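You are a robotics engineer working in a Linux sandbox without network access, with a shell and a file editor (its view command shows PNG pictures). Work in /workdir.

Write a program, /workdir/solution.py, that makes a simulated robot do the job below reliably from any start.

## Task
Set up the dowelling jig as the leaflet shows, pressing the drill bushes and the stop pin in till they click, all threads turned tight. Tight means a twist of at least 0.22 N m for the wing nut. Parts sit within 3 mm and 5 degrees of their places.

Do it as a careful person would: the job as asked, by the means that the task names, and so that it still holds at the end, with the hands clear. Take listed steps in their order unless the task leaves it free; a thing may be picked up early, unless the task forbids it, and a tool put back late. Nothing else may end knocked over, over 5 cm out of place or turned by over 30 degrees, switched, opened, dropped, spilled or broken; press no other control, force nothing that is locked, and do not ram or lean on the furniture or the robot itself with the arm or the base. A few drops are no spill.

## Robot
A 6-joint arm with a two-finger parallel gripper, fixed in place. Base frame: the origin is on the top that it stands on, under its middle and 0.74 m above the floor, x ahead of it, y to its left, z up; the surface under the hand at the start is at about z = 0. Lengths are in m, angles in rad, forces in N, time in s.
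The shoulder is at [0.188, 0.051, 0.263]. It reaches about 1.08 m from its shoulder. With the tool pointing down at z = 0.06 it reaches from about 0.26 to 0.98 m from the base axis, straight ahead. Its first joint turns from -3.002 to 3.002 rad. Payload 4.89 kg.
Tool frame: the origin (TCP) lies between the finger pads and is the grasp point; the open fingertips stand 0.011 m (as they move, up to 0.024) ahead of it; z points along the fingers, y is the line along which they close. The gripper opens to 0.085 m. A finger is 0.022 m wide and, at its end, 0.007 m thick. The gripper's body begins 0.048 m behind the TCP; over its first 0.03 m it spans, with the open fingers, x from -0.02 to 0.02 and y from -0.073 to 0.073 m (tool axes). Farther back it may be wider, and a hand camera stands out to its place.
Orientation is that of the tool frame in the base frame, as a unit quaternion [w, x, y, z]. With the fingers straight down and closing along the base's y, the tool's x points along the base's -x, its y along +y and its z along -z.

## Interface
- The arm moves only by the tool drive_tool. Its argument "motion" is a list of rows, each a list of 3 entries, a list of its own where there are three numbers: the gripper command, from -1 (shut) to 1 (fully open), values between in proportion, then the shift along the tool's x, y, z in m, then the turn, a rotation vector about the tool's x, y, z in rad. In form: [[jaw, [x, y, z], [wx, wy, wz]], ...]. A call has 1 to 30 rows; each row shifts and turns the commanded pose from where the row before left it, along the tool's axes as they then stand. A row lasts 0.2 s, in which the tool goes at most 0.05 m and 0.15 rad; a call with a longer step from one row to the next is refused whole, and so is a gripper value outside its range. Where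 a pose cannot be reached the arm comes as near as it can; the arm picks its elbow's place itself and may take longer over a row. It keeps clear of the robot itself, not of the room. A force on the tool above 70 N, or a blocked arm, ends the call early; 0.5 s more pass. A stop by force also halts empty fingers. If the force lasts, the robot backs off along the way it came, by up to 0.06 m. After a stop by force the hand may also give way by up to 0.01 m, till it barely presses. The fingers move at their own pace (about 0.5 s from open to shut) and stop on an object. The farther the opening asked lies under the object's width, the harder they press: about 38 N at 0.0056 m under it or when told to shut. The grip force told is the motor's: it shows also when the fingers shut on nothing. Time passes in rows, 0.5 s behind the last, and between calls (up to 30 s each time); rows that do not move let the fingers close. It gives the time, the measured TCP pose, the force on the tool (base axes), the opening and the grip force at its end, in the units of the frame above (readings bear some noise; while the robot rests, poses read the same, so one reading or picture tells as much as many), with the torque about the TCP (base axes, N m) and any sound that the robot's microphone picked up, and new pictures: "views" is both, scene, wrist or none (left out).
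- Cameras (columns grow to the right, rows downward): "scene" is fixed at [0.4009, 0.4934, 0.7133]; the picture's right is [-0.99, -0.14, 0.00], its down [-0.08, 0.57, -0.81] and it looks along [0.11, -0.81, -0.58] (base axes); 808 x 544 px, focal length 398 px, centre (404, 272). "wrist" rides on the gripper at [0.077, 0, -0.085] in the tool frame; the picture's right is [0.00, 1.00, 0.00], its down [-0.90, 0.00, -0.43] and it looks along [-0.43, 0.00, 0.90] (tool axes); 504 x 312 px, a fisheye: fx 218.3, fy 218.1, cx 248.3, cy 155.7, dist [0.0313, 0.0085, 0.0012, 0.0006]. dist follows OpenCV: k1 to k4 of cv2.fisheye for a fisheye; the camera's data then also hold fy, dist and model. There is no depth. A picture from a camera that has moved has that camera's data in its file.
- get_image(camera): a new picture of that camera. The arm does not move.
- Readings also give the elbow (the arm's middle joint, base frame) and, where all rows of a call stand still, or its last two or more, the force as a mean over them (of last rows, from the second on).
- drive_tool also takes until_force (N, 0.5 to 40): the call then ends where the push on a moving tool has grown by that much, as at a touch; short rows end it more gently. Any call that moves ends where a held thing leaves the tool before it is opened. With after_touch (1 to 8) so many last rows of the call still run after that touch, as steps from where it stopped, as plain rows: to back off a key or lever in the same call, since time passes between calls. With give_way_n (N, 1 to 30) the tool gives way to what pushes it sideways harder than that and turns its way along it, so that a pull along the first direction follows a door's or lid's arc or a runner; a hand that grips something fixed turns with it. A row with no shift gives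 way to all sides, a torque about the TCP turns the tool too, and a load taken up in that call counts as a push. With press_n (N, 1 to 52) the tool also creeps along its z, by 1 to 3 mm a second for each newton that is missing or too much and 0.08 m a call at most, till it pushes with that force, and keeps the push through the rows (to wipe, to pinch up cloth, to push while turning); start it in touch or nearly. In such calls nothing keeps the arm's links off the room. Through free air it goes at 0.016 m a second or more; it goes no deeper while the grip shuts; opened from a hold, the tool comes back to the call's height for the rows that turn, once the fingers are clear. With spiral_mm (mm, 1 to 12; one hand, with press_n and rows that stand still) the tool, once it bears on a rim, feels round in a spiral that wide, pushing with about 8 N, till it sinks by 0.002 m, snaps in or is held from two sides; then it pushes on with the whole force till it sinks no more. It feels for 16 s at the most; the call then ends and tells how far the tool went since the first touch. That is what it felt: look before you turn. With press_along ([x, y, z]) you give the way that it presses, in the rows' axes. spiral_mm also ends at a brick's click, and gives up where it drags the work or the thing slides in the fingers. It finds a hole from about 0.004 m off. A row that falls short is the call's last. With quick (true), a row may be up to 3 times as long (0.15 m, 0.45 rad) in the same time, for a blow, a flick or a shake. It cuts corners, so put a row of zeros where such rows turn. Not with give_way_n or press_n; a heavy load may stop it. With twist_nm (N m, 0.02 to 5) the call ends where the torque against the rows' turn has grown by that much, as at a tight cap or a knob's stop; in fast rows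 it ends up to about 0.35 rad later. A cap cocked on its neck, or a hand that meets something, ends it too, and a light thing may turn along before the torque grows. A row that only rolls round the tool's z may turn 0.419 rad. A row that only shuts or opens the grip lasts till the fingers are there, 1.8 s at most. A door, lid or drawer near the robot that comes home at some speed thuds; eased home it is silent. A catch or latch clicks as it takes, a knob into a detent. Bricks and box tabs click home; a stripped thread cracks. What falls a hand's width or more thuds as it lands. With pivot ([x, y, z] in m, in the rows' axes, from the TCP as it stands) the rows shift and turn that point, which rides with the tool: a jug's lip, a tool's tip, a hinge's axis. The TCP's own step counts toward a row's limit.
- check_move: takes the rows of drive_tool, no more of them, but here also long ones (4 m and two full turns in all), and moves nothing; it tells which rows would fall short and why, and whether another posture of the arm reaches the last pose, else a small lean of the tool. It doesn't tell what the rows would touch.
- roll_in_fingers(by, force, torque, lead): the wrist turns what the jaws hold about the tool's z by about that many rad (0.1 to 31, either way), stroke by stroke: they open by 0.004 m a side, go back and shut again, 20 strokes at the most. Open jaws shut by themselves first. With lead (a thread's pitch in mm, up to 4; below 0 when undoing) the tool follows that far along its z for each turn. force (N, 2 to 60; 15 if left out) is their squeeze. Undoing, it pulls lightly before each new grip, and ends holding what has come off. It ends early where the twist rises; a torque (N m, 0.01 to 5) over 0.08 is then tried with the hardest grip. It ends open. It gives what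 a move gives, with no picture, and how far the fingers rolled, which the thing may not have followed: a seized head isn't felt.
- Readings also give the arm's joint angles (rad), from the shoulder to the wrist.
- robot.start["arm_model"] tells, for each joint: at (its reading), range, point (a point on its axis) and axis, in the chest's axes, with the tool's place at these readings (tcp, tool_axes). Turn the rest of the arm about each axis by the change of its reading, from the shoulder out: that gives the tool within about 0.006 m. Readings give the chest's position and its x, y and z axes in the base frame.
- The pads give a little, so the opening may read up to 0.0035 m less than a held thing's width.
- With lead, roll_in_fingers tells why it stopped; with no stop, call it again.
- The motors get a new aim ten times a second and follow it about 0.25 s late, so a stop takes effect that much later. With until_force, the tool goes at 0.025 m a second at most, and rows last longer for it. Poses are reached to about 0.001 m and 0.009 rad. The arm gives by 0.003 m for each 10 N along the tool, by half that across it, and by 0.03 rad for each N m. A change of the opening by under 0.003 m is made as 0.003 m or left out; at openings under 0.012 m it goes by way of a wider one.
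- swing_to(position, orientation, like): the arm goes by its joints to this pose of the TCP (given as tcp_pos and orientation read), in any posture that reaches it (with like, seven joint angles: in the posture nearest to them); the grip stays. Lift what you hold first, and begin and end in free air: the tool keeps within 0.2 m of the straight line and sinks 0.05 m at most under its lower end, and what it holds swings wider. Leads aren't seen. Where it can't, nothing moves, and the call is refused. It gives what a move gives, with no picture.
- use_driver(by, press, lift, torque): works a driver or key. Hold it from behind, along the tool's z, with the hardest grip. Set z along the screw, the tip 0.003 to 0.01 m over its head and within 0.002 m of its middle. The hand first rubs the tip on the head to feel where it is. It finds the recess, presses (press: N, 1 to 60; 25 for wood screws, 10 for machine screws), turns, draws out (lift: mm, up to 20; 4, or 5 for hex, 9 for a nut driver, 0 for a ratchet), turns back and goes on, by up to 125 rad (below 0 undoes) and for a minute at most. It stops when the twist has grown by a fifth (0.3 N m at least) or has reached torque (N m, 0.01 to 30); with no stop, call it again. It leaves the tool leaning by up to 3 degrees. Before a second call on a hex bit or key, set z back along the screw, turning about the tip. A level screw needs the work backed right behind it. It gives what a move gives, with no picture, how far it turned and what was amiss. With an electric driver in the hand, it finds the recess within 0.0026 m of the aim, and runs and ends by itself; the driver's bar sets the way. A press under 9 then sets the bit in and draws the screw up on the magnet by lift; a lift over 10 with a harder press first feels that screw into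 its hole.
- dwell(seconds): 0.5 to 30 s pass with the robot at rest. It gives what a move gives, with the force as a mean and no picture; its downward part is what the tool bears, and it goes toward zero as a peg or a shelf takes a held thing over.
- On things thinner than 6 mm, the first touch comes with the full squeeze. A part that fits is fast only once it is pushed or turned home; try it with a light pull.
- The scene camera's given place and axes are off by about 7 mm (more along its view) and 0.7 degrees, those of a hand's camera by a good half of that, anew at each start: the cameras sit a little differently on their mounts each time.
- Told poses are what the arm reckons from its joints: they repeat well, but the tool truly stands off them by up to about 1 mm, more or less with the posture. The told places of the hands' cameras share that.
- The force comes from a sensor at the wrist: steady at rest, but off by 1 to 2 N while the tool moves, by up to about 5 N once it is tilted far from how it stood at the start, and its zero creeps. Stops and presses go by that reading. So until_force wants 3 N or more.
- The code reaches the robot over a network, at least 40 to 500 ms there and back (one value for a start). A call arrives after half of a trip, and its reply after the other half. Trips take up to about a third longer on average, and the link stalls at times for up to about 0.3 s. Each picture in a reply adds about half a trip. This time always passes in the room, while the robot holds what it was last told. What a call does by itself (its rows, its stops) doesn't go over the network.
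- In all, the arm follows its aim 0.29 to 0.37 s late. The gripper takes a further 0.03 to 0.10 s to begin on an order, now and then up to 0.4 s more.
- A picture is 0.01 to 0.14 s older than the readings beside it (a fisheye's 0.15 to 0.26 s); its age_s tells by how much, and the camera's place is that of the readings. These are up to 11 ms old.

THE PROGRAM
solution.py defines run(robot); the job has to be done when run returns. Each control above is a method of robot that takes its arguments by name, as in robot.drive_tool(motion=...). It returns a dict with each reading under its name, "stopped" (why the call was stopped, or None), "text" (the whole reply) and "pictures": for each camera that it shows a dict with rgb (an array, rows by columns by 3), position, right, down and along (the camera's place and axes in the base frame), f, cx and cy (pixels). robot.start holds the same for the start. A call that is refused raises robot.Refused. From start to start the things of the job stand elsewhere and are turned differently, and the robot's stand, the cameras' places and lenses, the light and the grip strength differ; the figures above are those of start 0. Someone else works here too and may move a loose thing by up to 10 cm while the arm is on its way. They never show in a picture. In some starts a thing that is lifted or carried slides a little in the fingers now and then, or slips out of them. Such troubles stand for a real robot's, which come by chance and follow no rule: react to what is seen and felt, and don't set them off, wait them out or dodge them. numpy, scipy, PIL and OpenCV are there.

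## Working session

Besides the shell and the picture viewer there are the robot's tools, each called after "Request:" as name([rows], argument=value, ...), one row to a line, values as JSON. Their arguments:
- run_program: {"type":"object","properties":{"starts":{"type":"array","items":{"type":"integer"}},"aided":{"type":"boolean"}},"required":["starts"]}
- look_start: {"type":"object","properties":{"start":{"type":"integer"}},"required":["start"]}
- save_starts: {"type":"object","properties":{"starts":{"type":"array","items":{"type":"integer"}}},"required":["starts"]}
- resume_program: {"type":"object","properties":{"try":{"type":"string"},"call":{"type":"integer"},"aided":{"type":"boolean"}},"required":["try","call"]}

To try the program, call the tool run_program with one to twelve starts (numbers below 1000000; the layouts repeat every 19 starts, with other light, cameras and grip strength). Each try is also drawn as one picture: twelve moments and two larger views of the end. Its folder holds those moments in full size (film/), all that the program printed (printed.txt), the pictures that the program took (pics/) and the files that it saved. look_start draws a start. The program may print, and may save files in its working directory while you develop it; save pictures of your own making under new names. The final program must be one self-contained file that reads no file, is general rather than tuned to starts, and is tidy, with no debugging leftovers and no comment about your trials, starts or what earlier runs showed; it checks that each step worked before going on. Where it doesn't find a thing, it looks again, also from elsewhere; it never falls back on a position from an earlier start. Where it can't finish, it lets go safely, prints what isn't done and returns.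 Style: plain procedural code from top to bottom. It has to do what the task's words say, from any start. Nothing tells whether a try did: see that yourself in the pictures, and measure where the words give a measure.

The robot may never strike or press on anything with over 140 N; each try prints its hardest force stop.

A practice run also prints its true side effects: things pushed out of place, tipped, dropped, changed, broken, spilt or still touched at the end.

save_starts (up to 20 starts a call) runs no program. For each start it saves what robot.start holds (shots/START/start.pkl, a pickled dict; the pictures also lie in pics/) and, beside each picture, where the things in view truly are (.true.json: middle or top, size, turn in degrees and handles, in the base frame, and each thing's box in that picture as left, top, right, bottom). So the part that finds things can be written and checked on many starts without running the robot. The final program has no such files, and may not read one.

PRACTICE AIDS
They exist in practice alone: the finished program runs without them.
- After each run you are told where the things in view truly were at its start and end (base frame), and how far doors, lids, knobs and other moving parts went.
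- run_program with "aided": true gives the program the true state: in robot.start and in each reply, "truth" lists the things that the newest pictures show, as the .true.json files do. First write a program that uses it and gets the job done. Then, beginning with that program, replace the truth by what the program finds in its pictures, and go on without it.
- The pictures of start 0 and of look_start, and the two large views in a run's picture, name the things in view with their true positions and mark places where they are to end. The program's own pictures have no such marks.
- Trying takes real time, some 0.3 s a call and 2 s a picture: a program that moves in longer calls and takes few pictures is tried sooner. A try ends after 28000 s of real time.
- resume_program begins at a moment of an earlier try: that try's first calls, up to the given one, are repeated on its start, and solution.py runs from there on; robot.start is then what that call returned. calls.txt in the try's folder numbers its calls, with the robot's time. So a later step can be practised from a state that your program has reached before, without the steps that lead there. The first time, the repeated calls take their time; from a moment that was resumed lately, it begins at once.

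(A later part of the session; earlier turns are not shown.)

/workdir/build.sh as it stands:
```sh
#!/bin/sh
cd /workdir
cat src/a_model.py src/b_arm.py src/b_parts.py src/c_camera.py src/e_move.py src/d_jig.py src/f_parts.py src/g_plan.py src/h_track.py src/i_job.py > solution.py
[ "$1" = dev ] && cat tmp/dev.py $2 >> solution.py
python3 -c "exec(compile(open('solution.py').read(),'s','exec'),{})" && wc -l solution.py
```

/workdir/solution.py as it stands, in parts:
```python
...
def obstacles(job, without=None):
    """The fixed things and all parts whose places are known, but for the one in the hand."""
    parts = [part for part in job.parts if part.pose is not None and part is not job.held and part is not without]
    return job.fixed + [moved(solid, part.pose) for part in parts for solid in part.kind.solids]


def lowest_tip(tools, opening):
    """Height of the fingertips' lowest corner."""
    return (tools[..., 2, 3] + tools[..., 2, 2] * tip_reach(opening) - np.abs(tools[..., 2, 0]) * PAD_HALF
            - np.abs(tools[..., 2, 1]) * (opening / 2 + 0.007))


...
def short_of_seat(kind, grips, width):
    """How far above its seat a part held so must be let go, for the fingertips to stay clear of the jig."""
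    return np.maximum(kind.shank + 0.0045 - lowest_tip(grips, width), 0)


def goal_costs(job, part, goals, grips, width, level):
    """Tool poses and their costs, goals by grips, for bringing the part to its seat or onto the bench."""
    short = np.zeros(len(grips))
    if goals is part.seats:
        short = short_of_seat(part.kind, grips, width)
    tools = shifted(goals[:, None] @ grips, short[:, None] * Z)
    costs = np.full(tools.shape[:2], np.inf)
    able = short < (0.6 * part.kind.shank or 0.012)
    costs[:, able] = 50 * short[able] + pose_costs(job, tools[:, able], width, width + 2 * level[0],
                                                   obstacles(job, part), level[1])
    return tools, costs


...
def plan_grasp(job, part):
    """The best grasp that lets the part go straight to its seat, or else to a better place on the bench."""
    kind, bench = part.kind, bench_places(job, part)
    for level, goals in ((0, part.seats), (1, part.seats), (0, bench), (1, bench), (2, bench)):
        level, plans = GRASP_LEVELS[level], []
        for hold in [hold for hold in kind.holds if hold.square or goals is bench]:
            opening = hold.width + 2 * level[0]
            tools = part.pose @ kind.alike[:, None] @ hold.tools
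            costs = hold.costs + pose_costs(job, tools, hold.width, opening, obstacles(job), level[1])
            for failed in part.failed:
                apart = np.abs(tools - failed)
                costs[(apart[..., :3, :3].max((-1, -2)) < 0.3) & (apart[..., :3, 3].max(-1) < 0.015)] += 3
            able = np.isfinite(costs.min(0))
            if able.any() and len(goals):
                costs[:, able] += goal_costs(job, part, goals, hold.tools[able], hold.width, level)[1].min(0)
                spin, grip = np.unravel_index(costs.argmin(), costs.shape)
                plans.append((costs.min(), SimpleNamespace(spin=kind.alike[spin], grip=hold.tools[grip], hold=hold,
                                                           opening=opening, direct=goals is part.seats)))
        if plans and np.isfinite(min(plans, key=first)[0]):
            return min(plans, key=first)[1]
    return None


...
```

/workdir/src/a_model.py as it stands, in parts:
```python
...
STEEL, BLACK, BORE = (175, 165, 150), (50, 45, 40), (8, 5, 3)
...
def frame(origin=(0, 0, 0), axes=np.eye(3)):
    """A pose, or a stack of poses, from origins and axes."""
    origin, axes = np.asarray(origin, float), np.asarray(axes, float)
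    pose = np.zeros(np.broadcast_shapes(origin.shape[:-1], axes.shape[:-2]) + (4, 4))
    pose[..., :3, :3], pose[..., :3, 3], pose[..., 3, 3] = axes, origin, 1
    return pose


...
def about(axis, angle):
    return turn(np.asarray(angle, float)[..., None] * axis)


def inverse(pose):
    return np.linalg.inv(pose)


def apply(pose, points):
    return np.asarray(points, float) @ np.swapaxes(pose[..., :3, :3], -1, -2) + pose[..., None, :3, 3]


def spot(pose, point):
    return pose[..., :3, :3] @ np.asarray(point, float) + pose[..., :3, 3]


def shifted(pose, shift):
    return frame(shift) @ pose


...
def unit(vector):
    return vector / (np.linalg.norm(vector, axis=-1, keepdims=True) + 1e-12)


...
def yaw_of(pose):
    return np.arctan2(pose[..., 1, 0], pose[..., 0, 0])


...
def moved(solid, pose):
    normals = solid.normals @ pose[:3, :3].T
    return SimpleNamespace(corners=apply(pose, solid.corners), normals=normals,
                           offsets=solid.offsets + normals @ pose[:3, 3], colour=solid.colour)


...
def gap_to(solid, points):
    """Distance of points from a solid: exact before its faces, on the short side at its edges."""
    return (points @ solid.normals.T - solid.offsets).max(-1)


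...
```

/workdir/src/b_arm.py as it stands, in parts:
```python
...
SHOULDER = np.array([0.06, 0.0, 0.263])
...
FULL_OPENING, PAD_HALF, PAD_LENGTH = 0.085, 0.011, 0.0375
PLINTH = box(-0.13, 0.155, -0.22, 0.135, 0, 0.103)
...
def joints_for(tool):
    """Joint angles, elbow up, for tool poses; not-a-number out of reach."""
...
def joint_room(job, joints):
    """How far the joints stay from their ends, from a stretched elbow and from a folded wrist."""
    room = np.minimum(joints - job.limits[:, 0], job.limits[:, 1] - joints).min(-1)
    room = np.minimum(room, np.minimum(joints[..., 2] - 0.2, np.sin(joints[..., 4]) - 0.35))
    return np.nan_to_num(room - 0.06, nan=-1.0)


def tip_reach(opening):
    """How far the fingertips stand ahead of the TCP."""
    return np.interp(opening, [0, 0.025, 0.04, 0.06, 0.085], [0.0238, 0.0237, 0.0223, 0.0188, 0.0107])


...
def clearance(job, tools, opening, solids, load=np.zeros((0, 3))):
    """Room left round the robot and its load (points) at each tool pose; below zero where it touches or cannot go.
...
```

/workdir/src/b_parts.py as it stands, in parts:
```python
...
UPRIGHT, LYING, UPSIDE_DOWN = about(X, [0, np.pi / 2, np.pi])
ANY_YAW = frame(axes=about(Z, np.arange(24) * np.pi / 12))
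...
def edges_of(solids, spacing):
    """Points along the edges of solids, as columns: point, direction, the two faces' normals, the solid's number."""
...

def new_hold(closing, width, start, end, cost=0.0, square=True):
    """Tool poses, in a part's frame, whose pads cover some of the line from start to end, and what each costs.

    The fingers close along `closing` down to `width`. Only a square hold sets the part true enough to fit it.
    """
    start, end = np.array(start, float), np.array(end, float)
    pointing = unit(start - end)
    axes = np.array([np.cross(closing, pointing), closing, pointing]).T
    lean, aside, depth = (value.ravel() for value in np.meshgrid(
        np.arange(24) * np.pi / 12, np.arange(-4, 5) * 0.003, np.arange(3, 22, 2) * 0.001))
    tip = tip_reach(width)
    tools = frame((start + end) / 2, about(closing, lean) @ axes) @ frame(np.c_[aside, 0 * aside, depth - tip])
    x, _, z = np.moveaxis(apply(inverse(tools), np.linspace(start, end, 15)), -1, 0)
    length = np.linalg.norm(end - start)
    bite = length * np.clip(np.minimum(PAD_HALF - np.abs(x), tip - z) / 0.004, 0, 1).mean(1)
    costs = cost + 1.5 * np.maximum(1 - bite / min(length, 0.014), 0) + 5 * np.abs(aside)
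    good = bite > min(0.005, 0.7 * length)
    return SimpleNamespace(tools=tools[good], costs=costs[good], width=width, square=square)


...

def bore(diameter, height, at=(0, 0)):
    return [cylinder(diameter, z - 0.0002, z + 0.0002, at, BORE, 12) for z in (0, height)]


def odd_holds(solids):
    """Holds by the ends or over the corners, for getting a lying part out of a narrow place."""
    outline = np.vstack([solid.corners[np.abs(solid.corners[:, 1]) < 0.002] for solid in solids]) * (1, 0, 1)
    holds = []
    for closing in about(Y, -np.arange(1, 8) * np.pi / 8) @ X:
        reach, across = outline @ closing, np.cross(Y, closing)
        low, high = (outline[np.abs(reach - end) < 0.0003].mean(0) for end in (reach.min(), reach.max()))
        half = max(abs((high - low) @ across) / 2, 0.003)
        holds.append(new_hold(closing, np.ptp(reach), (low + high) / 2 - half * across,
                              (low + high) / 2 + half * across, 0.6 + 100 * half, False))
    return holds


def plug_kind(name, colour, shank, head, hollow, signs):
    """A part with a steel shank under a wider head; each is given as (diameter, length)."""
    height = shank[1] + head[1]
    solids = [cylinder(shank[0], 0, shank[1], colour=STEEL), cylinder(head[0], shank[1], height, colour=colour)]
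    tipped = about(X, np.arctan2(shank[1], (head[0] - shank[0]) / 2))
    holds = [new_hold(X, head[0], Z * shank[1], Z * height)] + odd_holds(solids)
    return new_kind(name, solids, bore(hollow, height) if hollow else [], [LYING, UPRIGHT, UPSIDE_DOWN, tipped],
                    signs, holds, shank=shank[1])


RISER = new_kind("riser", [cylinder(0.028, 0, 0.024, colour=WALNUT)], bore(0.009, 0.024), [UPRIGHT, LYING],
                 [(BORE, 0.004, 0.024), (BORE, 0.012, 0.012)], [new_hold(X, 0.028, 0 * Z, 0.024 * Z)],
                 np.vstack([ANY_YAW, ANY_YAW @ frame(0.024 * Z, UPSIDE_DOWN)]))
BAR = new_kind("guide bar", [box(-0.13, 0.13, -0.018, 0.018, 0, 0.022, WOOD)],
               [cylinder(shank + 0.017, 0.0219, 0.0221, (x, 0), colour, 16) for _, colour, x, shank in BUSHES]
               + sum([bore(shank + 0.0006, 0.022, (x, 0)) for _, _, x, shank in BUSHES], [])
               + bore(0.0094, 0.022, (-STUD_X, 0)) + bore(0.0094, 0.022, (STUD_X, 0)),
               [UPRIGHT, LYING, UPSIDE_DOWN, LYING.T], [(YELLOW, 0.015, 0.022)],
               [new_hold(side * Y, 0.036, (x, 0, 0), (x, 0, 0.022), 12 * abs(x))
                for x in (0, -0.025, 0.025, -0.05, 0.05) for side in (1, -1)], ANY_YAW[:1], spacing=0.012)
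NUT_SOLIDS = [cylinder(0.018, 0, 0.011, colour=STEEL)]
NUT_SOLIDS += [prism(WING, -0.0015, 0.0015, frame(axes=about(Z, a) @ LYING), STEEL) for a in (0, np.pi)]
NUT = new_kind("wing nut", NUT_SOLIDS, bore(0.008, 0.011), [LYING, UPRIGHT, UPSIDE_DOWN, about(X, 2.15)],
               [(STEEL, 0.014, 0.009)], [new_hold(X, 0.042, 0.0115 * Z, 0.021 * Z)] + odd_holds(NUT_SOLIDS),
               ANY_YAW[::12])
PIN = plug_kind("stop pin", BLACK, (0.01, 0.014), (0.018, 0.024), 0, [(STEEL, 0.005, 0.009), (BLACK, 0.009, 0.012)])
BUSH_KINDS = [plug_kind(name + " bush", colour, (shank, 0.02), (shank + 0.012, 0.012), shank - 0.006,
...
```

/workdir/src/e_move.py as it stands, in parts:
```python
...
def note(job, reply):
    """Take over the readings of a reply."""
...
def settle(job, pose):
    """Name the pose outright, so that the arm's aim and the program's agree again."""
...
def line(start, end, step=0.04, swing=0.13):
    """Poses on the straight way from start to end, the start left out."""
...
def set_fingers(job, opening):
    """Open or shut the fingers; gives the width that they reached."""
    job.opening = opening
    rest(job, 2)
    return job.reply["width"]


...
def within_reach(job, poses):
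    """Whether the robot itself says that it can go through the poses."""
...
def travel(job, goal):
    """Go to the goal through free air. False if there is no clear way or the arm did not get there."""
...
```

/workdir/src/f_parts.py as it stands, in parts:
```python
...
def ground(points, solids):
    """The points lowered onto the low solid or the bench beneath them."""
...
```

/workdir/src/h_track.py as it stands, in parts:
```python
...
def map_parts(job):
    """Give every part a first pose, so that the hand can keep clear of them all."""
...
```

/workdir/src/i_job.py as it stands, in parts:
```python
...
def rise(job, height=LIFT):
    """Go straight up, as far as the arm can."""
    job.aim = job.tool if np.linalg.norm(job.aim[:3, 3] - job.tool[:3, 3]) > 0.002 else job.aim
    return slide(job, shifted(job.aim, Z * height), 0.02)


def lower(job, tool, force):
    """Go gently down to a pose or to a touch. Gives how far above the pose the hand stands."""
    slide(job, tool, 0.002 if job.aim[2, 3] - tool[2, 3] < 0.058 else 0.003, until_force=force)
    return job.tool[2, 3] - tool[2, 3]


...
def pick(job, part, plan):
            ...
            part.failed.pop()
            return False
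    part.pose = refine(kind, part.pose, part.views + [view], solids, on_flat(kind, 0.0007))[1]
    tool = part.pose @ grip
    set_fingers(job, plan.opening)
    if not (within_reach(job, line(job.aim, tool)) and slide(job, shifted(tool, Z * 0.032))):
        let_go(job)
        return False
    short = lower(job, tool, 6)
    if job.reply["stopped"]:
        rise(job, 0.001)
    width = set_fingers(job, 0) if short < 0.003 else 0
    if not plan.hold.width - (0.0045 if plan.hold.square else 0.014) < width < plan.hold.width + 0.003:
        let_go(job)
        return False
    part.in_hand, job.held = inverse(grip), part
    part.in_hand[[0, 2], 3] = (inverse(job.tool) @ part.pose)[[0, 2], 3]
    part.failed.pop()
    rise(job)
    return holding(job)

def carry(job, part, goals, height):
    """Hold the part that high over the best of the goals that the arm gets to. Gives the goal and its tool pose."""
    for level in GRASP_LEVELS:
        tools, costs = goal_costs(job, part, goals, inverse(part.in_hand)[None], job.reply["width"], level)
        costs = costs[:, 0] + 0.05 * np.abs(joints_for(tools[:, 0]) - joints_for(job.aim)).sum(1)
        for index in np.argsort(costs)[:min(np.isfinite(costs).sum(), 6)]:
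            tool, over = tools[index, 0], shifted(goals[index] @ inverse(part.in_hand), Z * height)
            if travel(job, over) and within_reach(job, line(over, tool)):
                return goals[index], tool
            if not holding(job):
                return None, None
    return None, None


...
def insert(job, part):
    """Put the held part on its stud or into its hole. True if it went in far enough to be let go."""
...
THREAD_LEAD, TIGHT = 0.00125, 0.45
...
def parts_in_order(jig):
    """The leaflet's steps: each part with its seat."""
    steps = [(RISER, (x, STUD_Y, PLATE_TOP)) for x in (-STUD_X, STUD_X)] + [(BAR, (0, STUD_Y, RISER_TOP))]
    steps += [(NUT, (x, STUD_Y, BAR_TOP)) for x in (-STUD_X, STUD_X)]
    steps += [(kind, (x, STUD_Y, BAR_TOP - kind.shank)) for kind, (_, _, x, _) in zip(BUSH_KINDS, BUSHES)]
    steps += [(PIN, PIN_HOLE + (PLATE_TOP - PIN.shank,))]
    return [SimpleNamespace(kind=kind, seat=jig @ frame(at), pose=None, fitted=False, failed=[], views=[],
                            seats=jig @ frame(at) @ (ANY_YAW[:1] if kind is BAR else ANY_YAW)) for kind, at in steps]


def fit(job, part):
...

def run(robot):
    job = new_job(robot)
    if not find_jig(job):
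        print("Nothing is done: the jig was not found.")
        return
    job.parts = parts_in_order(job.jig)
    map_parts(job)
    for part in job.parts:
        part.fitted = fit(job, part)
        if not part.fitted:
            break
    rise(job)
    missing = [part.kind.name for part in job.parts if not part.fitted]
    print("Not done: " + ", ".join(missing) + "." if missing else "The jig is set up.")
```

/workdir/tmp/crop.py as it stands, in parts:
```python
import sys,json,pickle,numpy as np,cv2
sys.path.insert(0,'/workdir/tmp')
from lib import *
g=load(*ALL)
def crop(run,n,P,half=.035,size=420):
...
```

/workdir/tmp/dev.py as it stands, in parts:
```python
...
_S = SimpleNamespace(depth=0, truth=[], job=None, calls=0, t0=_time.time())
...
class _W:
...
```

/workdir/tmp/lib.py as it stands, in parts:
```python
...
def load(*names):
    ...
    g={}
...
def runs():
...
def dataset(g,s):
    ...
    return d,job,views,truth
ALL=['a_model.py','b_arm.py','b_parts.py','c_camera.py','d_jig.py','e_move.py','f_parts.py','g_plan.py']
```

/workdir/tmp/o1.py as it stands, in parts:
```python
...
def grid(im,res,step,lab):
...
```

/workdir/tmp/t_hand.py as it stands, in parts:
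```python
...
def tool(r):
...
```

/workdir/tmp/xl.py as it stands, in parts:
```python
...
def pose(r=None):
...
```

View /workdir/tmp/a.png

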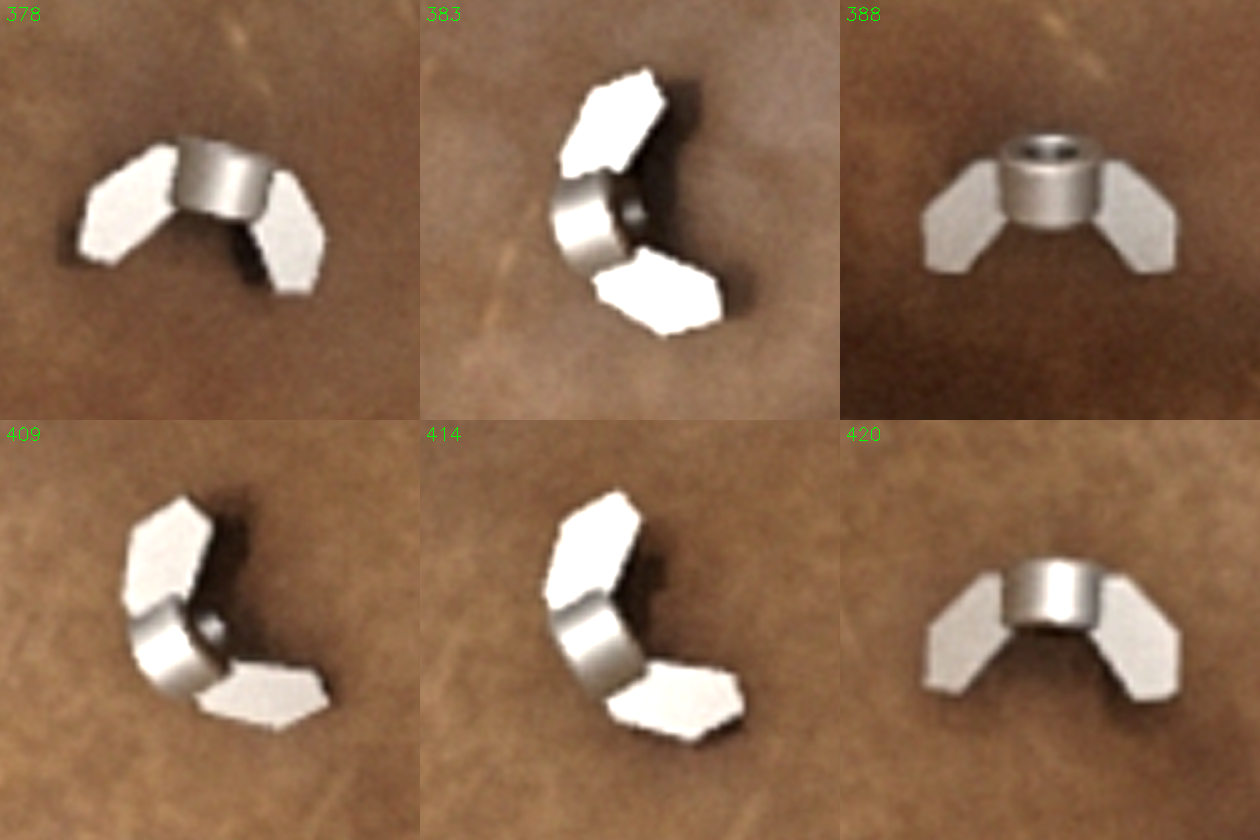

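```bash
cd /workdir
cp -r src tmp/src_014
python3 - <<'E'
import re
p='/workdir/src/b_parts.py'; s=open(p).read()
a=s.index('def new_hold'); b=s.index('def bore(')
s=s[:a]+'''def new_hold(closing, width, lines, cost=0.0, square=True, fine=1):
    """Tool poses, in a part's frame, whose pads cover some of each contact line, and what each pose costs.

    The fingers close along `closing` down to `width`. Only a square hold sets the part true enough to fit it.
    """
    lines = np.array(lines, float).reshape(-1, 2, 3)
    run = lines[0, 0] - lines[0, 1]
    axes, length = np.array([np.cross(closing, unit(run)), closing, unit(run)]).T, np.linalg.norm(run)
    lean, aside, depth = (value.ravel() for value in np.meshgrid(
        np.arange(0, 6.28, np.pi / 12 / fine), np.arange(-12, 13, 3 / fine) / 1000, np.arange(1, 22, 2 / fine) / 1000))
    tip = tip_reach(width)
    tools = frame(lines.mean((0, 1)), about(closing, lean) @ axes) @ frame(np.c_[aside, 0 * aside, depth - tip])
    points = apply(inverse(tools), np.linspace(lines[:, 0], lines[:, 1], 15).reshape(-1, 3))
    inside = np.minimum(PAD_HALF - np.abs(points[..., 0]), tip - points[..., 2]).reshape(len(tools), 15, -1)
    bite = length * np.clip(inside / 0.004, 0, 1).mean(1).min(1)
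    costs = cost + 2.5 * np.maximum(1 - bite / min(length, 0.014), 0) ** 1.5 + 5 * np.abs(aside)
    good = bite > 0.005 / fine
    return SimpleNamespace(tools=tools[good], costs=costs[good], leans=lean[good], width=width, square=square)


def new_kind(name, solids, paint, rests, signs, holds, alike=ANY_YAW, shank=0.0, spacing=0.004, releases=None):
    """A kind of part: its solids and the discs painted on them, the ways (axes) it can rest on a flat top, the
    blobs (colour, radius, height) by which it catches the eye, its holds, the turns that leave it the same, and
    the ways (axes, cost) in which it may be let go on the bench."""
    hull = np.vstack([solid.corners for solid in solids])
    middle = (hull.min(0) + hull.max(0)) / 2

    def standing(axes):
        return frame(-Z * (hull @ axes[2]).min() - (axes @ middle) * (1, 1, 0), axes)

    return SimpleNamespace(name=name, solids=solids, looks=solids + paint, middle=middle, signs=signs, holds=holds,
                           rests=[standing(axes) for axes in rests], alike=alike, shank=shank,
                           releases=[(standing(axes), cost) for axes, cost in releases or [(rests[0], 0)]],
                           edges=edges_of(solids + paint, spacing), hull=edges_of(solids, 0.015)[:, :3],
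                           radius=np.linalg.norm(hull - middle, axis=1).max(), height=hull[:, 2].max())


'''+s[b:]
s=s.replace('''        holds.append(new_hold(closing, np.ptp(reach), (low + high) / 2 - half * across,
                              (low + high) / 2 + half * across, 0.6 + 100 * half, False))
''','''        holds.append(new_hold(closing, np.ptp(reach), (low + high) / 2 + np.outer((-half, half), across),
                              0.6 + 100 * half, False))
''')
s=s.replace("new_hold(X, head[0], Z * shank[1], Z * height)","new_hold(X, head[0], [Z * shank[1], Z * height])")
s=s.replace("new_hold(X, 0.028, 0 * Z, 0.024 * Z)","new_hold(X, 0.028, [0 * Z, 0.024 * Z])")
s=s.replace("new_hold(side * Y, 0.036, (x, 0, 0), (x, 0, 0.022), 12 * abs(x))","new_hold(side * Y, 0.036, [(x, 0, 0), (x, 0, 0.022)], 12 * abs(x))")
a=s.index('NUT = new_kind'); b=s.index('PIN = plug_kind')
s=s[:a]+'''NUT_TIPPED, NUT_ROLL = about(X, 2.15), 0.37
NUT = new_kind("wing nut", NUT_SOLIDS, bore(0.008, 0.011),
               [LYING, UPRIGHT, NUT_TIPPED, LYING @ about(Z, NUT_ROLL), LYING @ about(Z, -NUT_ROLL), UPSIDE_DOWN],
               [(STEEL, 0.014, 0.009)], [tip_hold(skew) for skew in (0, NUT_ROLL, -NUT_ROLL)] + odd_holds(NUT_SOLIDS),
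               ANY_YAW[::12], releases=[(about(X, lean), 4 * lean ** 2) for lean in (0, 0.26, 0.4, 0.53, 0.66)]
               + [(LYING, 4), (NUT_TIPPED, 6)])
'''+s[b:]
s=s.replace('''def plug_kind(''','''def tip_hold(skew):
    """A hold on a wing nut from tip to tip, with its wings that much askew between the pads."""
    closing, corner = about(Z, skew) @ X, np.array([0.021, 0.0015 * np.sign(skew), 0])
    lines = [[side * corner + Z * height for height in (0.0115, 0.021)] for side in (1, -1)]
    return new_hold(closing, 2 * corner @ closing, lines, 3 * abs(skew), fine=2)


def plug_kind(''')
open(p,'w').write(s)
E
cat > src/g_plan.py <<'E'
# ---------------------------------------------------------------- choosing grasps

LIFT = 0.06
GRASP_LEVELS = [(0.006, 0.004), (0.004, 0.0025), (0.0025, 0.001)]


def obstacles(job, without=None):
    """The fixed things and all parts whose places are known, but for the one in the hand."""
    parts = [part for part in job.parts if part.pose is not None and part is not job.held and part is not without]
    return job.fixed + [moved(solid, part.pose) for part in parts for solid in part.kind.solids]


def floor_of(job, part):
    """Height of the flat top on which the part lies."""
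    return ground(spot(part.pose, part.kind.middle), obstacles(job, part))[2]


def lowest_tip(tools, opening):
    """Height of the fingertips' lowest corner."""
    return (tools[..., 2, 3] + tools[..., 2, 2] * tip_reach(opening) - np.abs(tools[..., 2, 0]) * PAD_HALF
            - np.abs(tools[..., 2, 1]) * (opening / 2 + 0.007))


def pose_costs(job, tools, width, solids, level, floor=0.0):
    """Cost of working at each tool pose with the fingers a little wider than `width`; endless without room."""
    slack, margin = level
    tilt, above = np.arccos(np.clip(-tools[..., 2, 2], -1, 1)), lowest_tip(tools, width) - floor
    solids = [moved(solid, frame(-Z * margin)) if solid.corners[:, 2].max() < floor + 0.002 else solid
              for solid in solids]
    able = (tilt < 1.1) & (above > 0.0002)
    able[able] = joint_room(job, joints_for(shifted(tools[able], Z * LIFT))) > 0
    room = np.concatenate([clearance(job, chunk, width + 2 * slack, solids)
                           for chunk in np.array_split(tools[able], 8)])
    ease = np.minimum(joint_room(job, joints_for(tools[able])), 0.4) + 100 * np.minimum(above[able], 0.003)
    costs = np.full(tilt.shape, np.inf)
    costs[able] = np.where(room < margin, np.inf, 1.3 * tilt[able] ** 2 - 60 * np.minimum(room, 0.006) - ease)
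    return costs


def short_of_seat(kind, grips, width):
    """How far above its seat a part held so must be let go, for the fingertips to stay clear of the jig."""
    return np.maximum(kind.shank + 0.0045 - lowest_tip(grips, width), 0)


def seat_costs(kind, grips, width):
    short = short_of_seat(kind, grips, width)
    return np.where(short < (0.6 * kind.shank or 0.012), 50 * short, np.inf)


def goal_costs(job, part, goals, grips, width, level):
    """Tool poses and their costs, goals by grips, for bringing the part to its seat or onto the bench."""
    tools, costs = goals.poses[:, None] @ grips, goals.costs[:, None]
    if goals is part.seats:
        tools = shifted(tools, short_of_seat(part.kind, grips, width)[:, None] * Z)
        costs = costs + seat_costs(part.kind, grips, width)
    return tools, costs + pose_costs(job, tools, width, obstacles(job, part), level)


def bench_places(job, part):
    """Poses in which the part could be let go on free bench before the jig, where the arm moves easily."""
    kind, solids = part.kind, obstacles(job, part)
    spots = grid(job.jig @ frame((0, -0.17, 0)), 0.3, 0.06, 0.03).reshape(-1, 3)
    room = np.min([gap_to(solid, spots + Z * 0.008) for solid in solids], 0)
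    merit = 6 * np.minimum(room, 0.09) - np.abs(np.linalg.norm(spots - SHOULDER * (1, 1, 0), axis=1) - 0.55)
    stands = (frame(spots[np.argsort(-merit)[[0, 5]]])[:, None] @ ANY_YAW[::2]).reshape(-1, 4, 4)
    ways = [(pose @ spin, cost) for pose, cost in kind.releases for spin in ANY_YAW[::24 if kind is BAR else 12]]
    poses = np.concatenate([stands @ pose for pose, _ in ways])
    costs = np.repeat([float(cost) for _, cost in ways], len(stands))
    free = np.min([gap_to(solid, apply(poses, kind.hull)).min(1) for solid in solids], 0) > 0.012
    return SimpleNamespace(poses=poses[free], costs=costs[free])


def shortlist(hold, costs):
    """The numbers of the hold's cheapest grips at each lean."""
    order = np.argsort(costs)[:np.isfinite(costs).sum()]
    return np.array([index for lean in np.unique(hold.leans) for index in order[hold.leans[order] == lean][:6]], int)


def plan_grasp(job, part):
    """The best grasp that lets the part go straight to its seat, or else to a better place on the bench."""
    kind, bench, picks = part.kind, bench_places(job, part), {}
    for level, goals in ((0, part.seats), (1, part.seats), (0, bench), (1, bench), (2, bench)):
        plans = []
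        for number, hold in enumerate(kind.holds):
            if not (hold.square or goals is bench) or not len(goals.poses):
                continue
            tools = part.pose @ kind.alike[:, None] @ hold.tools
            if (number, level) not in picks:
                picks[number, level] = hold.costs + pose_costs(job, tools, hold.width, obstacles(job),
                                                               GRASP_LEVELS[level], floor_of(job, part))
            costs = picks[number, level].copy()
            for failed in part.failed:
                apart = np.abs(tools - failed)
                costs[(apart[..., :3, :3].max((-1, -2)) < 0.3) & (apart[..., :3, 3].max(-1) < 0.015)] += 3
            best = costs.min(0)
            grips = shortlist(hold, best if goals is bench else best + seat_costs(kind, hold.tools, hold.width))
            if len(grips):
                totals = best[grips] + goal_costs(job, part, goals, hold.tools[grips], hold.width,
                                                  GRASP_LEVELS[level])[1].min(0)
                grip = grips[totals.argmin()]
                plans.append((totals.min(), SimpleNamespace(
                    spin=kind.alike[costs[:, grip].argmin()], grip=hold.tools[grip], hold=hold,
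                    opening=hold.width + 2 * GRASP_LEVELS[level][0], direct=goals is part.seats)))
        if plans and np.isfinite(min(plans, key=first)[0]):
            return min(plans, key=first)[1]
    return None


E
cat tmp/t_plan.py
```

```text
import os; os.environ['OMP_NUM_THREADS']='1'; os.environ['OPENBLAS_NUM_THREADS']='1'
import sys; sys.path.insert(0,'tmp')
from lib import *
g=load(*ALL); globals().update(g)
np.set_printoptions(precision=2,suppress=True,linewidth=200); cv2.setNumThreads(1)
for s in [int(x) for x in sys.argv[1:]] or runs():
    d,job,views,truth=dataset(g,s); t=time.time(); job.fixed+=[PLINTH]
    steps=[(RISER,(-STUD_X,STUD_Y,PLATE_TOP)),(RISER,(STUD_X,STUD_Y,PLATE_TOP)),(BAR,(0,STUD_Y,RISER_TOP)),(NUT,(-STUD_X,STUD_Y,BAR_TOP)),(NUT,(STUD_X,STUD_Y,BAR_TOP))]+[(k,(b[2],STUD_Y,BAR_TOP-k.shank)) for k,b in zip(BUSH_KINDS,BUSHES)]+[(PIN,PIN_HOLE+(PLATE_TOP-PIN.shank,))]
    left=list(truth.values())
    for kind,at in steps:
        i=[i for i,(k,p) in enumerate(left) if k is kind][0]; pose=left.pop(i)[1]; seat=job.jig@frame(at)
        job.parts.append(SimpleNamespace(kind=kind,pose=pose,seat=seat,seats=seat@(ANY_YAW[:1] if kind is BAR else ANY_YAW),failed=[]))
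    out=[]
    for part in job.parts:
        p=plan_grasp(job,part)
        if p is None: out.append(part.kind.name[:3]+' NONE')
        else:
            T=part.pose@p.spin@p.grip; hi=[i for i,h in enumerate(part.kind.holds) if h is p.hold][0]
            out.append('%s%s%s %d/%d s%d%s'%(part.kind.name[:3],'' if p.direct else ' STAGE',' h%d'%hi if hi else '',round(np.degrees(np.arccos(-T[2,2].clip(-1,1)))),round(np.degrees(np.arccos(-p.grip[2,2].clip(-1,1)))),1000*short_of_seat(part.kind,p.grip,p.hold.width),'' if p.opening-p.hold.width>.011 else ' TIGHT%d'%round(500*(p.opening-p.hold.width))))
        part.pose=part.seat
    print(s,'|'.join(out),round(time.time()-t),flush=True)
```

```bash
cd /workdir; python3 - <<'E'
p='/workdir/src/i_job.py'; s=open(p).read()
s=s.replace('''    short = lower(job, tool, 6)
    if job.reply["stopped"]:
        rise(job, 0.001)
    width = set_fingers(job, 0) if short < 0.003 else 0
''','''    above = lowest_tip(tool, plan.hold.width) - floor_of(job, part)
    advance = lowest_tip(tool, plan.opening) - lowest_tip(tool, plan.hold.width)
    deeper = above + advance + 0.003 if above < 0.002 else 0
    lower(job, shifted(tool, -Z * deeper), 5)
    short = job.tool[2, 3] - tool[2, 3]
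    if job.reply["stopped"]:
        rise(job, advance + 0.0005)
    width = set_fingers(job, 0) if short < 0.002 else 0
''')
s=s.replace('''            tool, over = tools[index, 0], shifted(goals[index] @ inverse(part.in_hand), Z * height)
            if travel(job, over) and within_reach(job, line(over, tool)):
                return goals[index], tool''','''            tool, over = tools[index, 0], shifted(goals.poses[index] @ inverse(part.in_hand), Z * height)
            if travel(job, over) and within_reach(job, line(over, tool)):
                return goals.poses[index], tool''')
s=s.replace('''    return [SimpleNamespace(kind=kind, seat=jig @ frame(at), pose=None, fitted=False, failed=[], views=[],
                            seats=jig @ frame(at) @ (ANY_YAW[:1] if kind is BAR else ANY_YAW)) for kind, at in steps]
''','''    parts = []
    for kind, at in steps:
        poses = jig @ frame(at) @ ANY_YAW[::24 if kind is BAR else 1]
        parts.append(SimpleNamespace(kind=kind, seat=poses[0], pose=None, fitted=False, failed=[], views=[],
                                     seats=SimpleNamespace(poses=poses, costs=np.zeros(len(poses)))))
    return parts
''')
open(p,'w').write(s)
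p='/workdir/tmp/lib.py'; s=open(p).read()
s=s.replace("'g_plan.py']","'g_plan.py','h_track.py','i_job.py']")
open(p,'w').write(s)
E
cat > tmp/t_plan.py <<'E'
import os; os.environ['OMP_NUM_THREADS']='1'; os.environ['OPENBLAS_NUM_THREADS']='1'
import sys; sys.path.insert(0,'tmp')
from lib import *
g=load(*ALL); globals().update(g)
np.set_printoptions(precision=2,suppress=True,linewidth=200); cv2.setNumThreads(1)
mode=sys.argv[1]
def desc(job,part):
    p=plan_grasp(job,part)
    if p is None: return part.kind.name[:3]+' NONE'
    T=part.pose@p.spin@p.grip; hi=[i for i,h in enumerate(part.kind.holds) if h is p.hold][0]
    x=''
    if not p.direct:
        b=bench_places(job,part); tl,c=goal_costs(job,part,b,p.grip[None],p.hold.width,GRASP_LEVELS[0]); i=c[:,0].argmin()
        x=' STAGE(%d->%d)'%(round(np.degrees(np.arccos(-tl[i,0,2,2].clip(-1,1)))),round(np.degrees(np.arccos(b.poses[i,2,2].clip(-1,1)))))
    return '%s%s%s %d/%d s%d a%.1f%s'%(part.kind.name[:3],x,' h%d'%hi if hi else '',round(np.degrees(np.arccos(-T[2,2].clip(-1,1)))),round(np.degrees(np.arccos(-p.grip[2,2].clip(-1,1)))),1000*short_of_seat(part.kind,p.grip,p.hold.width),1000*lowest_tip(T,p.hold.width),'' if p.opening-p.hold.width>.011 else ' TIGHT%d'%round(500*(p.opening-p.hold.width)))
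for s in [int(x) for x in sys.argv[2:]] or runs():
    d,job,views,truth=dataset(g,s); t=time.time(); job.fixed+=[PLINTH]
    job.parts=parts_in_order(job.jig); left=list(truth.values())
    for part in job.parts:
        i=[i for i,(k,p) in enumerate(left) if k is part.kind][0]; part.pose=left.pop(i)[1]
    out=[]
    for part in job.parts:
        if mode=='all': out.append(desc(job,part))
        elif part.kind.name.split()[-1].startswith(mode) or part.kind.name.startswith(mode):
            c=spot(part.pose,part.kind.middle)*(1,1,0); yw=yaw_of(part.pose)
            for r in part.kind.rests:
                part.pose=frame(c,about(Z,yw))@r; out.append(desc(job,part))
            out.append('\n  ')
        part.pose=part.seat
    print(s,'|'.join(out),round(time.time()-t),flush=True)
E
(python3 tmp/t_plan.py nut 0 4 1 2 > tmp/o1 2>&1 &  python3 tmp/t_plan.py all 0 4 8 9 11 17 > tmp/o2 2>&1; wait); cat tmp/o1 tmp/o2
```

```text
0 win STAGE(53->15) 23/68 s3 a1.3|win 0/0 s0 a5.3|win STAGE(23->90) 11/112 s0 a0.2|win STAGE(15->90) h6 6/90 s11 a2.5|win STAGE(15->90) h6 6/90 s11 a2.5|win STAGE(4->123) 53/127 s1 a1.1|
  |win 45/45 s2 a0.9|win 0/0 s0 a7.3|win STAGE(60->30) 33/90 s6 a0.2|win STAGE(15->90) h6 6/90 s11 a2.5|win STAGE(30->90) h6 9/90 s11 a3.3|win STAGE(4->123) 53/127 s1 a1.1|
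   9
4 win STAGE(60->15) 15/75 s2 a3.1|win 0/0 s0 a5.3|win STAGE(23->90) 11/112 s0 a0.2|win STAGE(15->90) h6 6/90 s11 a2.5|win STAGE(15->90) h6 6/90 s11 a2.5|win STAGE(4->123) 53/127 s1 a1.1|
  |win 45/45 s2 a0.9|win 0/0 s0 a5.3|win STAGE(60->30) 33/90 s6 a0.2|win STAGE(15->90) h6 6/90 s11 a2.5|win STAGE(15->90) h6 6/90 s11 a2.5|win STAGE(4->123) 53/127 s1 a1.1|
   10
1 win 45/45 s2 a0.9|win 30/30 s0 a3.9|win STAGE(45->23) 56/68 s8 a0.8|win STAGE(45->90) h6 24/90 s11 a2.4|win STAGE(0->90) h6 21/90 s11 a1.4|win STAGE(4->123) 53/127 s1 a1.1|
  |win STAGE(60->15) 15/75 s2 a3.1|win 0/0 s0 a5.3|win STAGE(23->90) 11/112 s0 a0.2|win STAGE(15->90) h6 6/90 s11 a2.5|win STAGE(15->90) h6 6/90 s11 a2.5|win NONE|
   8
2 win 30/60 s3 a4.8|win 0/0 s0 a9.3|win STAGE(38->90) 4/127 s0 a1.1|win STAGE(15->90) h6 6/90 s11 a2.5|win STAGE(15->90) h6 6/90 s11 a2.5|win STAGE(49->123) 8/172 s0 a2.5|
  |win 38/53 s3 a1.1|win 0/0 s0 a7.3|win STAGE(60->30) 33/90 s6 a0.2|win STAGE(15->90) h6 6/90 s11 a2.5|win STAGE(15->90) h6 6/90 s11 a2.5|win STAGE(4->123) 53/127 s1 a1.1|
   8
0 ris 0/0 s0 a7.0|ris 0/0 s0 a7.0|gui 0/0 s0 a6.0|win STAGE(53->15) 23/68 s3 a1.3|win 45/45 s2 a0.9|red 30/60 s10 a2.2|yel STAGE(0->90) 0/90 s9 a6.0|blu 0/0 s5 a19.0|sto STAGE(0->90) h6 0/90 s25 a6.0 9
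4 ris 0/0 s0 a7.0|ris 15/15 s0 a4.3|gui 0/0 s0 a6.0|win STAGE(60->15) 15/75 s2 a3.1|win 45/45 s2 a0.9|red 30/60 s10 a2.2|yel 45/45 s11 a3.8|blu 0/0 s5 a19.0|sto 30/60 s0 a1.1 6
8 ris 0/0 s0 a7.0|ris 0/0 s0 a7.0|gui 0/0 s0 a6.0|win 45/45 s2 a0.9|win STAGE(60->23) 8/83 s2 a3.0|red STAGE(15->90) h3 6/96 s35 a5.1|yel 0/0 s3 a25.0|blu 0/0 s5 a19.0|sto 30/60 s3 a0.9 7
9 ris 0/0 s0 a7.0|ris 0/0 s0 a7.0|gui h1 0/0 s0 a6.0|win 38/53 s3 a1.1|win STAGE(46->30) h9 15/76 s6 a2.5|red STAGE(0->90) h4 45/90 s31 a2.8|yel 45/45 s11 a3.8|blu 0/0 s5 a19.0|sto STAGE(0->90) 0/90 s9 a4.0 6
11 ris 0/0 s0 a7.0|ris 0/0 s0 a7.0|gui 0/0 s0 a6.0|win STAGE(0->90) h6 0/90 s11 a4.0|win 38/53 s3 a1.1|red STAGE(0->90) 0/90 s9 a5.0|yel 45/45 s11 a3.8|blu 15/15 s6 a17.9|sto 30/60 s3 a0.9 7
17 ris 0/0 s0 a7.0|ris 0/0 s0 a5.0|gui 0/0 s0 a6.0|win 45/45 s2 a0.9|win 38/53 s3 a1.1|red STAGE(0->90) h4 45/90 s31 a2.8|yel 45/45 s11 a3.8|blu STAGE(45->90) 45/45 s12 a11.9 TIGHT4|sto STAGE(15->90) h5 6/84 s28 a0.5 TIGHT4 7
```

```bash
cd /workdir; sed -i 's/+ \[(LYING, 4), (NUT_TIPPED, 6)\])/+ [(LYING, 7), (NUT_TIPPED, 10)])/' src/b_parts.py
python3 - <<'E'
p='/workdir/src/i_job.py'; s=open(p).read()
s=s.replace('''    job.parts = parts_in_order(job.jig)
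    map_parts(job)
    for part in job.parts:
        part.fitted = fit(job, part)
        if not part.fitted:
            break
    rise(job)
''','''    job.parts = parts_in_order(job.jig)
    map_parts(job)
    assemble(job)


def assemble(job):
    for part in job.parts:
        part.fitted = part.fitted or fit(job, part)
        if not part.fitted:
            break
    rise(job)
''')
open(p,'w').write(s)
p='/workdir/tmp/dev.py'; s=open(p).read()
a=s.index('def run(robot):')
s=s[:a]+'''_STATES = {}
_locate = locate
def locate(job, part):
    if job.held is None: _STATES[_S.calls] = [dict(pose=p.pose, fitted=p.fitted, failed=list(p.failed)) for p in job.parts]
    return _locate(job, part)
RESUME = None
def _resumed(robot):
    d = RESUME; _S.calls = d['call']
    job = _S.job = SimpleNamespace(robot=robot, parts=[], held=None, jig=d['jig'], fixed=d['fixed'], views=[], heard=[], opening=FULL_OPENING, camera_error=d['err'], limits=d['limits'], camera_told=d['told'])
    note(job, robot.start); job.aim = job.tool; settle(job, job.tool)
    job.parts = parts_in_order(job.jig)
    if d.get('state'):
        for p, st in zip(job.parts, d['state']): p.__dict__.update(st)
    else:
        truth = list(robot.get_image(camera='scene')['truth'])
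        for p in job.parts:
            key = p.kind.name.split()[0] if 'bush' in p.kind.name else p.kind.name.split()[-1]
            ts = [t for t in truth if key in t['name']]
            if not ts: continue
            t = min(ts, key=lambda t: np.linalg.norm(np.array(t['centre']) - spot(p.seat, p.kind.middle))); truth.remove(t)
            p.fitted = np.linalg.norm(np.array(t['centre']) - spot(p.seat, p.kind.middle)) < .004
            a = np.radians(t['yaw']); R = about(Z, a) if t['tilt'] < 45 else about(Z, a - (0 if p.kind is NUT else np.pi / 2)) @ LYING
            p.pose = frame(np.array(t['centre']) - R @ p.kind.middle, R)
    _MAIN(job)
_MAIN = lambda job: assemble(job)
def run(robot):
    try: (_resumed if RESUME else _run)(_W(robot))
    finally:
        job = _S.job
        _pk.dump(dict(jig=job.jig, err=job.camera_error, told=job.camera_told, limits=job.limits, fixed=job.fixed, states=_STATES), open('job.pkl', 'wb'))
        print('real %.0f s' % (_time.time() - _S.t0))
'''
open(p,'w').write(s)
E
cat > mkres.py <<'E'
import sys,pickle,base64,subprocess
run,call=sys.argv[1],int(sys.argv[2])
d=pickle.load(open(f'/workdir/runs/{run}/job.pkl','rb')); st=d.pop('states',{})
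ks=[k for k in st if k<=call]; d['state']=st[max(ks)] if ks else None; d['call']=call
print('states at',sorted(st))
open('/workdir/tmp/res.py','w').write("import base64 as _b\nRESUME = _pk.loads(_b.b64decode(%r))\n"%base64.b64encode(pickle.dumps(d))+(open(sys.argv[3]).read() if len(sys.argv)>3 else ''))
subprocess.run(['./build.sh','dev','tmp/res.py'])
E
python3 tmp/t_plan.py nut 0 4 1 ; python3 mkres.py 014_start4 360
```

```text
0 win STAGE(53->15) 23/68 s3 a1.3|win 0/0 s0 a5.3|win STAGE(23->90) 11/112 s0 a0.2|win STAGE(15->90) h6 6/90 s11 a2.5|win STAGE(15->90) h6 6/90 s11 a2.5|win STAGE(4->123) 53/127 s1 a1.1|
  |win 45/45 s2 a0.9|win 0/0 s0 a7.3|win STAGE(60->30) 33/90 s6 a0.2|win STAGE(15->90) h6 6/90 s11 a2.5|win STAGE(30->90) h6 9/90 s11 a3.3|win STAGE(4->123) 53/127 s1 a1.1|
   9
4 win STAGE(60->15) 15/75 s2 a3.1|win 0/0 s0 a5.3|win STAGE(23->90) 11/112 s0 a0.2|win STAGE(15->90) h6 6/90 s11 a2.5|win STAGE(15->90) h6 6/90 s11 a2.5|win STAGE(4->123) 53/127 s1 a1.1|
  |win 45/45 s2 a0.9|win 0/0 s0 a5.3|win STAGE(60->30) 33/90 s6 a0.2|win STAGE(15->90) h6 6/90 s11 a2.5|win STAGE(15->90) h6 6/90 s11 a2.5|win STAGE(4->123) 53/127 s1 a1.1|
   9
1 win 45/45 s2 a0.9|win 30/30 s0 a3.9|win STAGE(45->23) 56/68 s8 a0.8|win STAGE(45->90) h6 24/90 s11 a2.4|win STAGE(0->90) h6 21/90 s11 a1.4|win STAGE(4->123) 53/127 s1 a1.1|
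  |win STAGE(60->15) 15/75 s2 a3.1|win 0/0 s0 a5.3|win STAGE(23->90) 11/112 s0 a0.2|win STAGE(15->90) h6 6/90 s11 a2.5|win STAGE(15->90) h6 6/90 s11 a2.5|win NONE|
   8
1558 solution.py
states at []
```

```bash
cd /workdir; cat > tmp/t_x.py <<'E'
import sys; sys.path.insert(0,'tmp')
from lib import *
g=load(*ALL); globals().update(g)
np.set_printoptions(precision=3,suppress=True,linewidth=200)
d,job,views,truth=dataset(g,4); job.fixed+=[PLINTH]
job.parts=parts_in_order(job.jig); part=job.parts[3]
for r in (3,2):
  part.pose=job.jig@frame((-.09,-.2,0))@NUT.rests[r]
  for hold in NUT.holds[:3]:
    tools=part.pose@NUT.alike[:,None]@hold.tools
    c=hold.costs+pose_costs(job,tools,hold.width,obstacles(job),GRASP_LEVELS[0])
    print(r,len(hold.tools),hold.width,np.isfinite(c).sum(),c.min(),(lowest_tip(tools,hold.width)>.0002).sum())
    gr=shortlist(hold,c.min(0))
    if len(gr):
        b=bench_places(job,part); t,cc=goal_costs(job,part,b,hold.tools[gr],hold.width,GRASP_LEVELS[0])
        for k,i in enumerate(gr): print('   ',np.degrees(hold.leans[i]).round(),hold.costs[i].round(2),c.min(0)[i].round(2),cc[:,k].min().round(2))
E
python3 tmp/t_x.py
```

```text
3 13802 0.042 0 inf 6348
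3 6654 0.040242594811348335 0 inf 1162
3 6654 0.040242594811348335 0 inf 6170
2 13802 0.042 377 -0.6003137997366574 10366
    82.0 1.03 0.95 1.41
    82.0 1.29 1.14 1.35
    82.0 1.43 1.25 1.73
    82.0 1.39 1.25 1.14
    82.0 1.36 1.26 5.96
    82.0 1.62 1.36 1.66
    90.0 0.86 0.52 1.66
    90.0 0.93 0.59 5.94
    90.0 1.06 0.72 1.48
    90.0 1.18 0.75 1.99
    90.0 1.28 0.86 1.61
    90.0 1.35 0.93 5.94
    97.0 0.76 0.22 2.31
    97.0 0.99 0.42 2.13
    97.0 1.06 0.46 5.96
    97.0 1.17 0.54 2.26
    97.0 1.38 0.69 5.96
    97.0 1.42 0.76 5.96
    105.0 0.44 -0.21 6.16
    105.0 0.66 -0.04 6.2
    105.0 0.93 0.19 6.06
    105.0 0.91 0.21 6.03
    105.0 0.97 0.23 6.24
    105.0 0.9 0.25 6.03
    112.0 0.39 -0.37 6.41
    112.0 0.42 -0.36 9.21
    112.0 0.38 -0.35 6.35
    112.0 0.61 -0.2 9.18
    112.0 0.91 0.03 6.38
    112.0 0.91 0.05 6.32
    120.0 0.18 -0.6 9.21
    120.0 0.17 -0.6 9.22
    120.0 0.23 -0.56 9.21
    120.0 0.46 -0.43 9.11
    120.0 0.45 -0.43 9.11
    120.0 0.44 -0.43 9.12
    127.0 0.51 -0.35 6.62
    127.0 0.5 -0.34 6.71
    127.0 0.49 -0.34 9.16
    127.0 0.5 -0.32 9.17
    127.0 0.51 -0.3 9.19
    127.0 0.52 -0.28 9.2
    135.0 0.61 -0.13 6.81
    135.0 0.85 0.09 6.74
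    135.0 0.9 0.09 6.85
    135.0 0.89 0.12 6.96
    135.0 0.96 0.13 6.74
    135.0 0.88 0.14 9.25
    142.0 0.92 0.26 7.07
    142.0 1.15 0.43 7.03
    142.0 1.28 0.51 7.03
    142.0 1.25 0.54 7.13
    142.0 1.24 0.58 7.25
    142.0 1.26 0.58 7.03
    150.0 1.07 0.54 7.37
    150.0 1.22 0.67 7.38
    150.0 1.19 0.68 7.37
    150.0 1.38 0.76 7.37
    150.0 1.45 0.86 7.37
    158.0 1.11 0.8 9.69
    158.0 1.29 0.9 9.6
    158.0 1.35 0.96 9.6
    158.0 1.59 1.12 9.52
    158.0 1.5 1.19 9.68
    165.0 1.21 1.09 9.87
    165.0 1.25 1.1 9.85
    165.0 1.48 1.26 9.77
    165.0 1.42 1.32 9.9
    165.0 1.6 1.43 9.82
    172.0 1.14 1.29 10.13
    172.0 1.19 1.39 10.18
    172.0 1.38 1.46 10.07
    172.0 1.32 1.49 10.15
    172.0 1.48 1.59 10.08
    202.0 1.11 0.82 9.69
    202.0 1.29 0.9 9.6
    202.0 1.35 0.96 9.6
    202.0 1.59 1.12 9.52
    202.0 1.5 1.21 9.68
    210.0 1.07 0.54 9.46
    210.0 1.22 0.67 9.44
    210.0 1.19 0.68 9.48
    210.0 1.38 0.76 9.37
    210.0 1.45 0.86 9.4
    217.0 0.92 0.26 9.33
    217.0 1.15 0.43 9.28
    217.0 1.28 0.51 9.23
    217.0 1.25 0.54 9.28
    217.0 1.24 0.58 9.33
    217.0 1.26 0.58 9.32
    225.0 0.61 -0.13 6.81
    225.0 0.85 0.09 6.74
    225.0 0.9 0.09 6.85
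    225.0 0.89 0.12 9.22
    225.0 0.96 0.13 6.74
    225.0 0.88 0.14 9.25
    232.0 0.51 -0.35 6.62
    232.0 0.5 -0.34 6.71
    232.0 0.49 -0.34 9.16
    232.0 0.5 -0.32 9.17
    232.0 0.51 -0.3 9.19
    232.0 0.52 -0.28 9.2
    240.0 0.18 -0.6 9.21
    240.0 0.17 -0.6 9.22
    240.0 0.23 -0.56 9.21
    240.0 0.46 -0.43 9.11
    240.0 0.45 -0.43 9.11
    240.0 0.44 -0.43 9.12
    247.0 0.39 -0.37 6.41
    247.0 0.42 -0.36 9.21
    247.0 0.38 -0.35 6.35
    247.0 0.61 -0.2 9.18
    247.0 0.91 0.03 6.38
    247.0 0.91 0.05 6.32
    255.0 0.44 -0.21 6.16
    255.0 0.66 -0.04 6.2
    255.0 0.93 0.19 6.06
    255.0 0.91 0.21 6.03
    255.0 0.97 0.23 6.24
    255.0 0.9 0.25 6.03
    262.0 0.76 0.22 5.96
    262.0 0.99 0.42 5.96
    262.0 1.06 0.46 5.96
    262.0 1.17 0.54 5.96
    262.0 1.38 0.69 5.96
    262.0 1.42 0.76 5.96
    270.0 0.86 0.52 5.94
    270.0 0.93 0.59 5.94
    270.0 1.06 0.72 5.94
    270.0 1.18 0.75 5.94
    270.0 1.28 0.86 5.94
    270.0 1.35 0.93 5.94
    278.0 1.03 0.95 1.63
    278.0 1.29 1.14 1.56
    278.0 1.43 1.25 5.96
    278.0 1.39 1.25 1.47
    278.0 1.36 1.26 5.96
    278.0 1.62 1.36 1.66
    285.0 1.13 1.39 0.99
    285.0 1.41 1.6 0.91
    285.0 1.39 1.6 1.39
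    285.0 1.37 1.65 1.47
    285.0 1.52 1.67 1.31
    285.0 1.5 1.73 0.85
    292.0 1.22 1.87 0.51
    292.0 1.39 2.03 0.83
    292.0 1.46 2.04 0.75
    292.0 1.39 2.08 1.17
    292.0 1.52 2.11 0.44
    292.0 1.62 2.14 0.67
2 6654 0.040242594811348335 0 inf 3012
2 6654 0.040242594811348335 0 inf 3012
```

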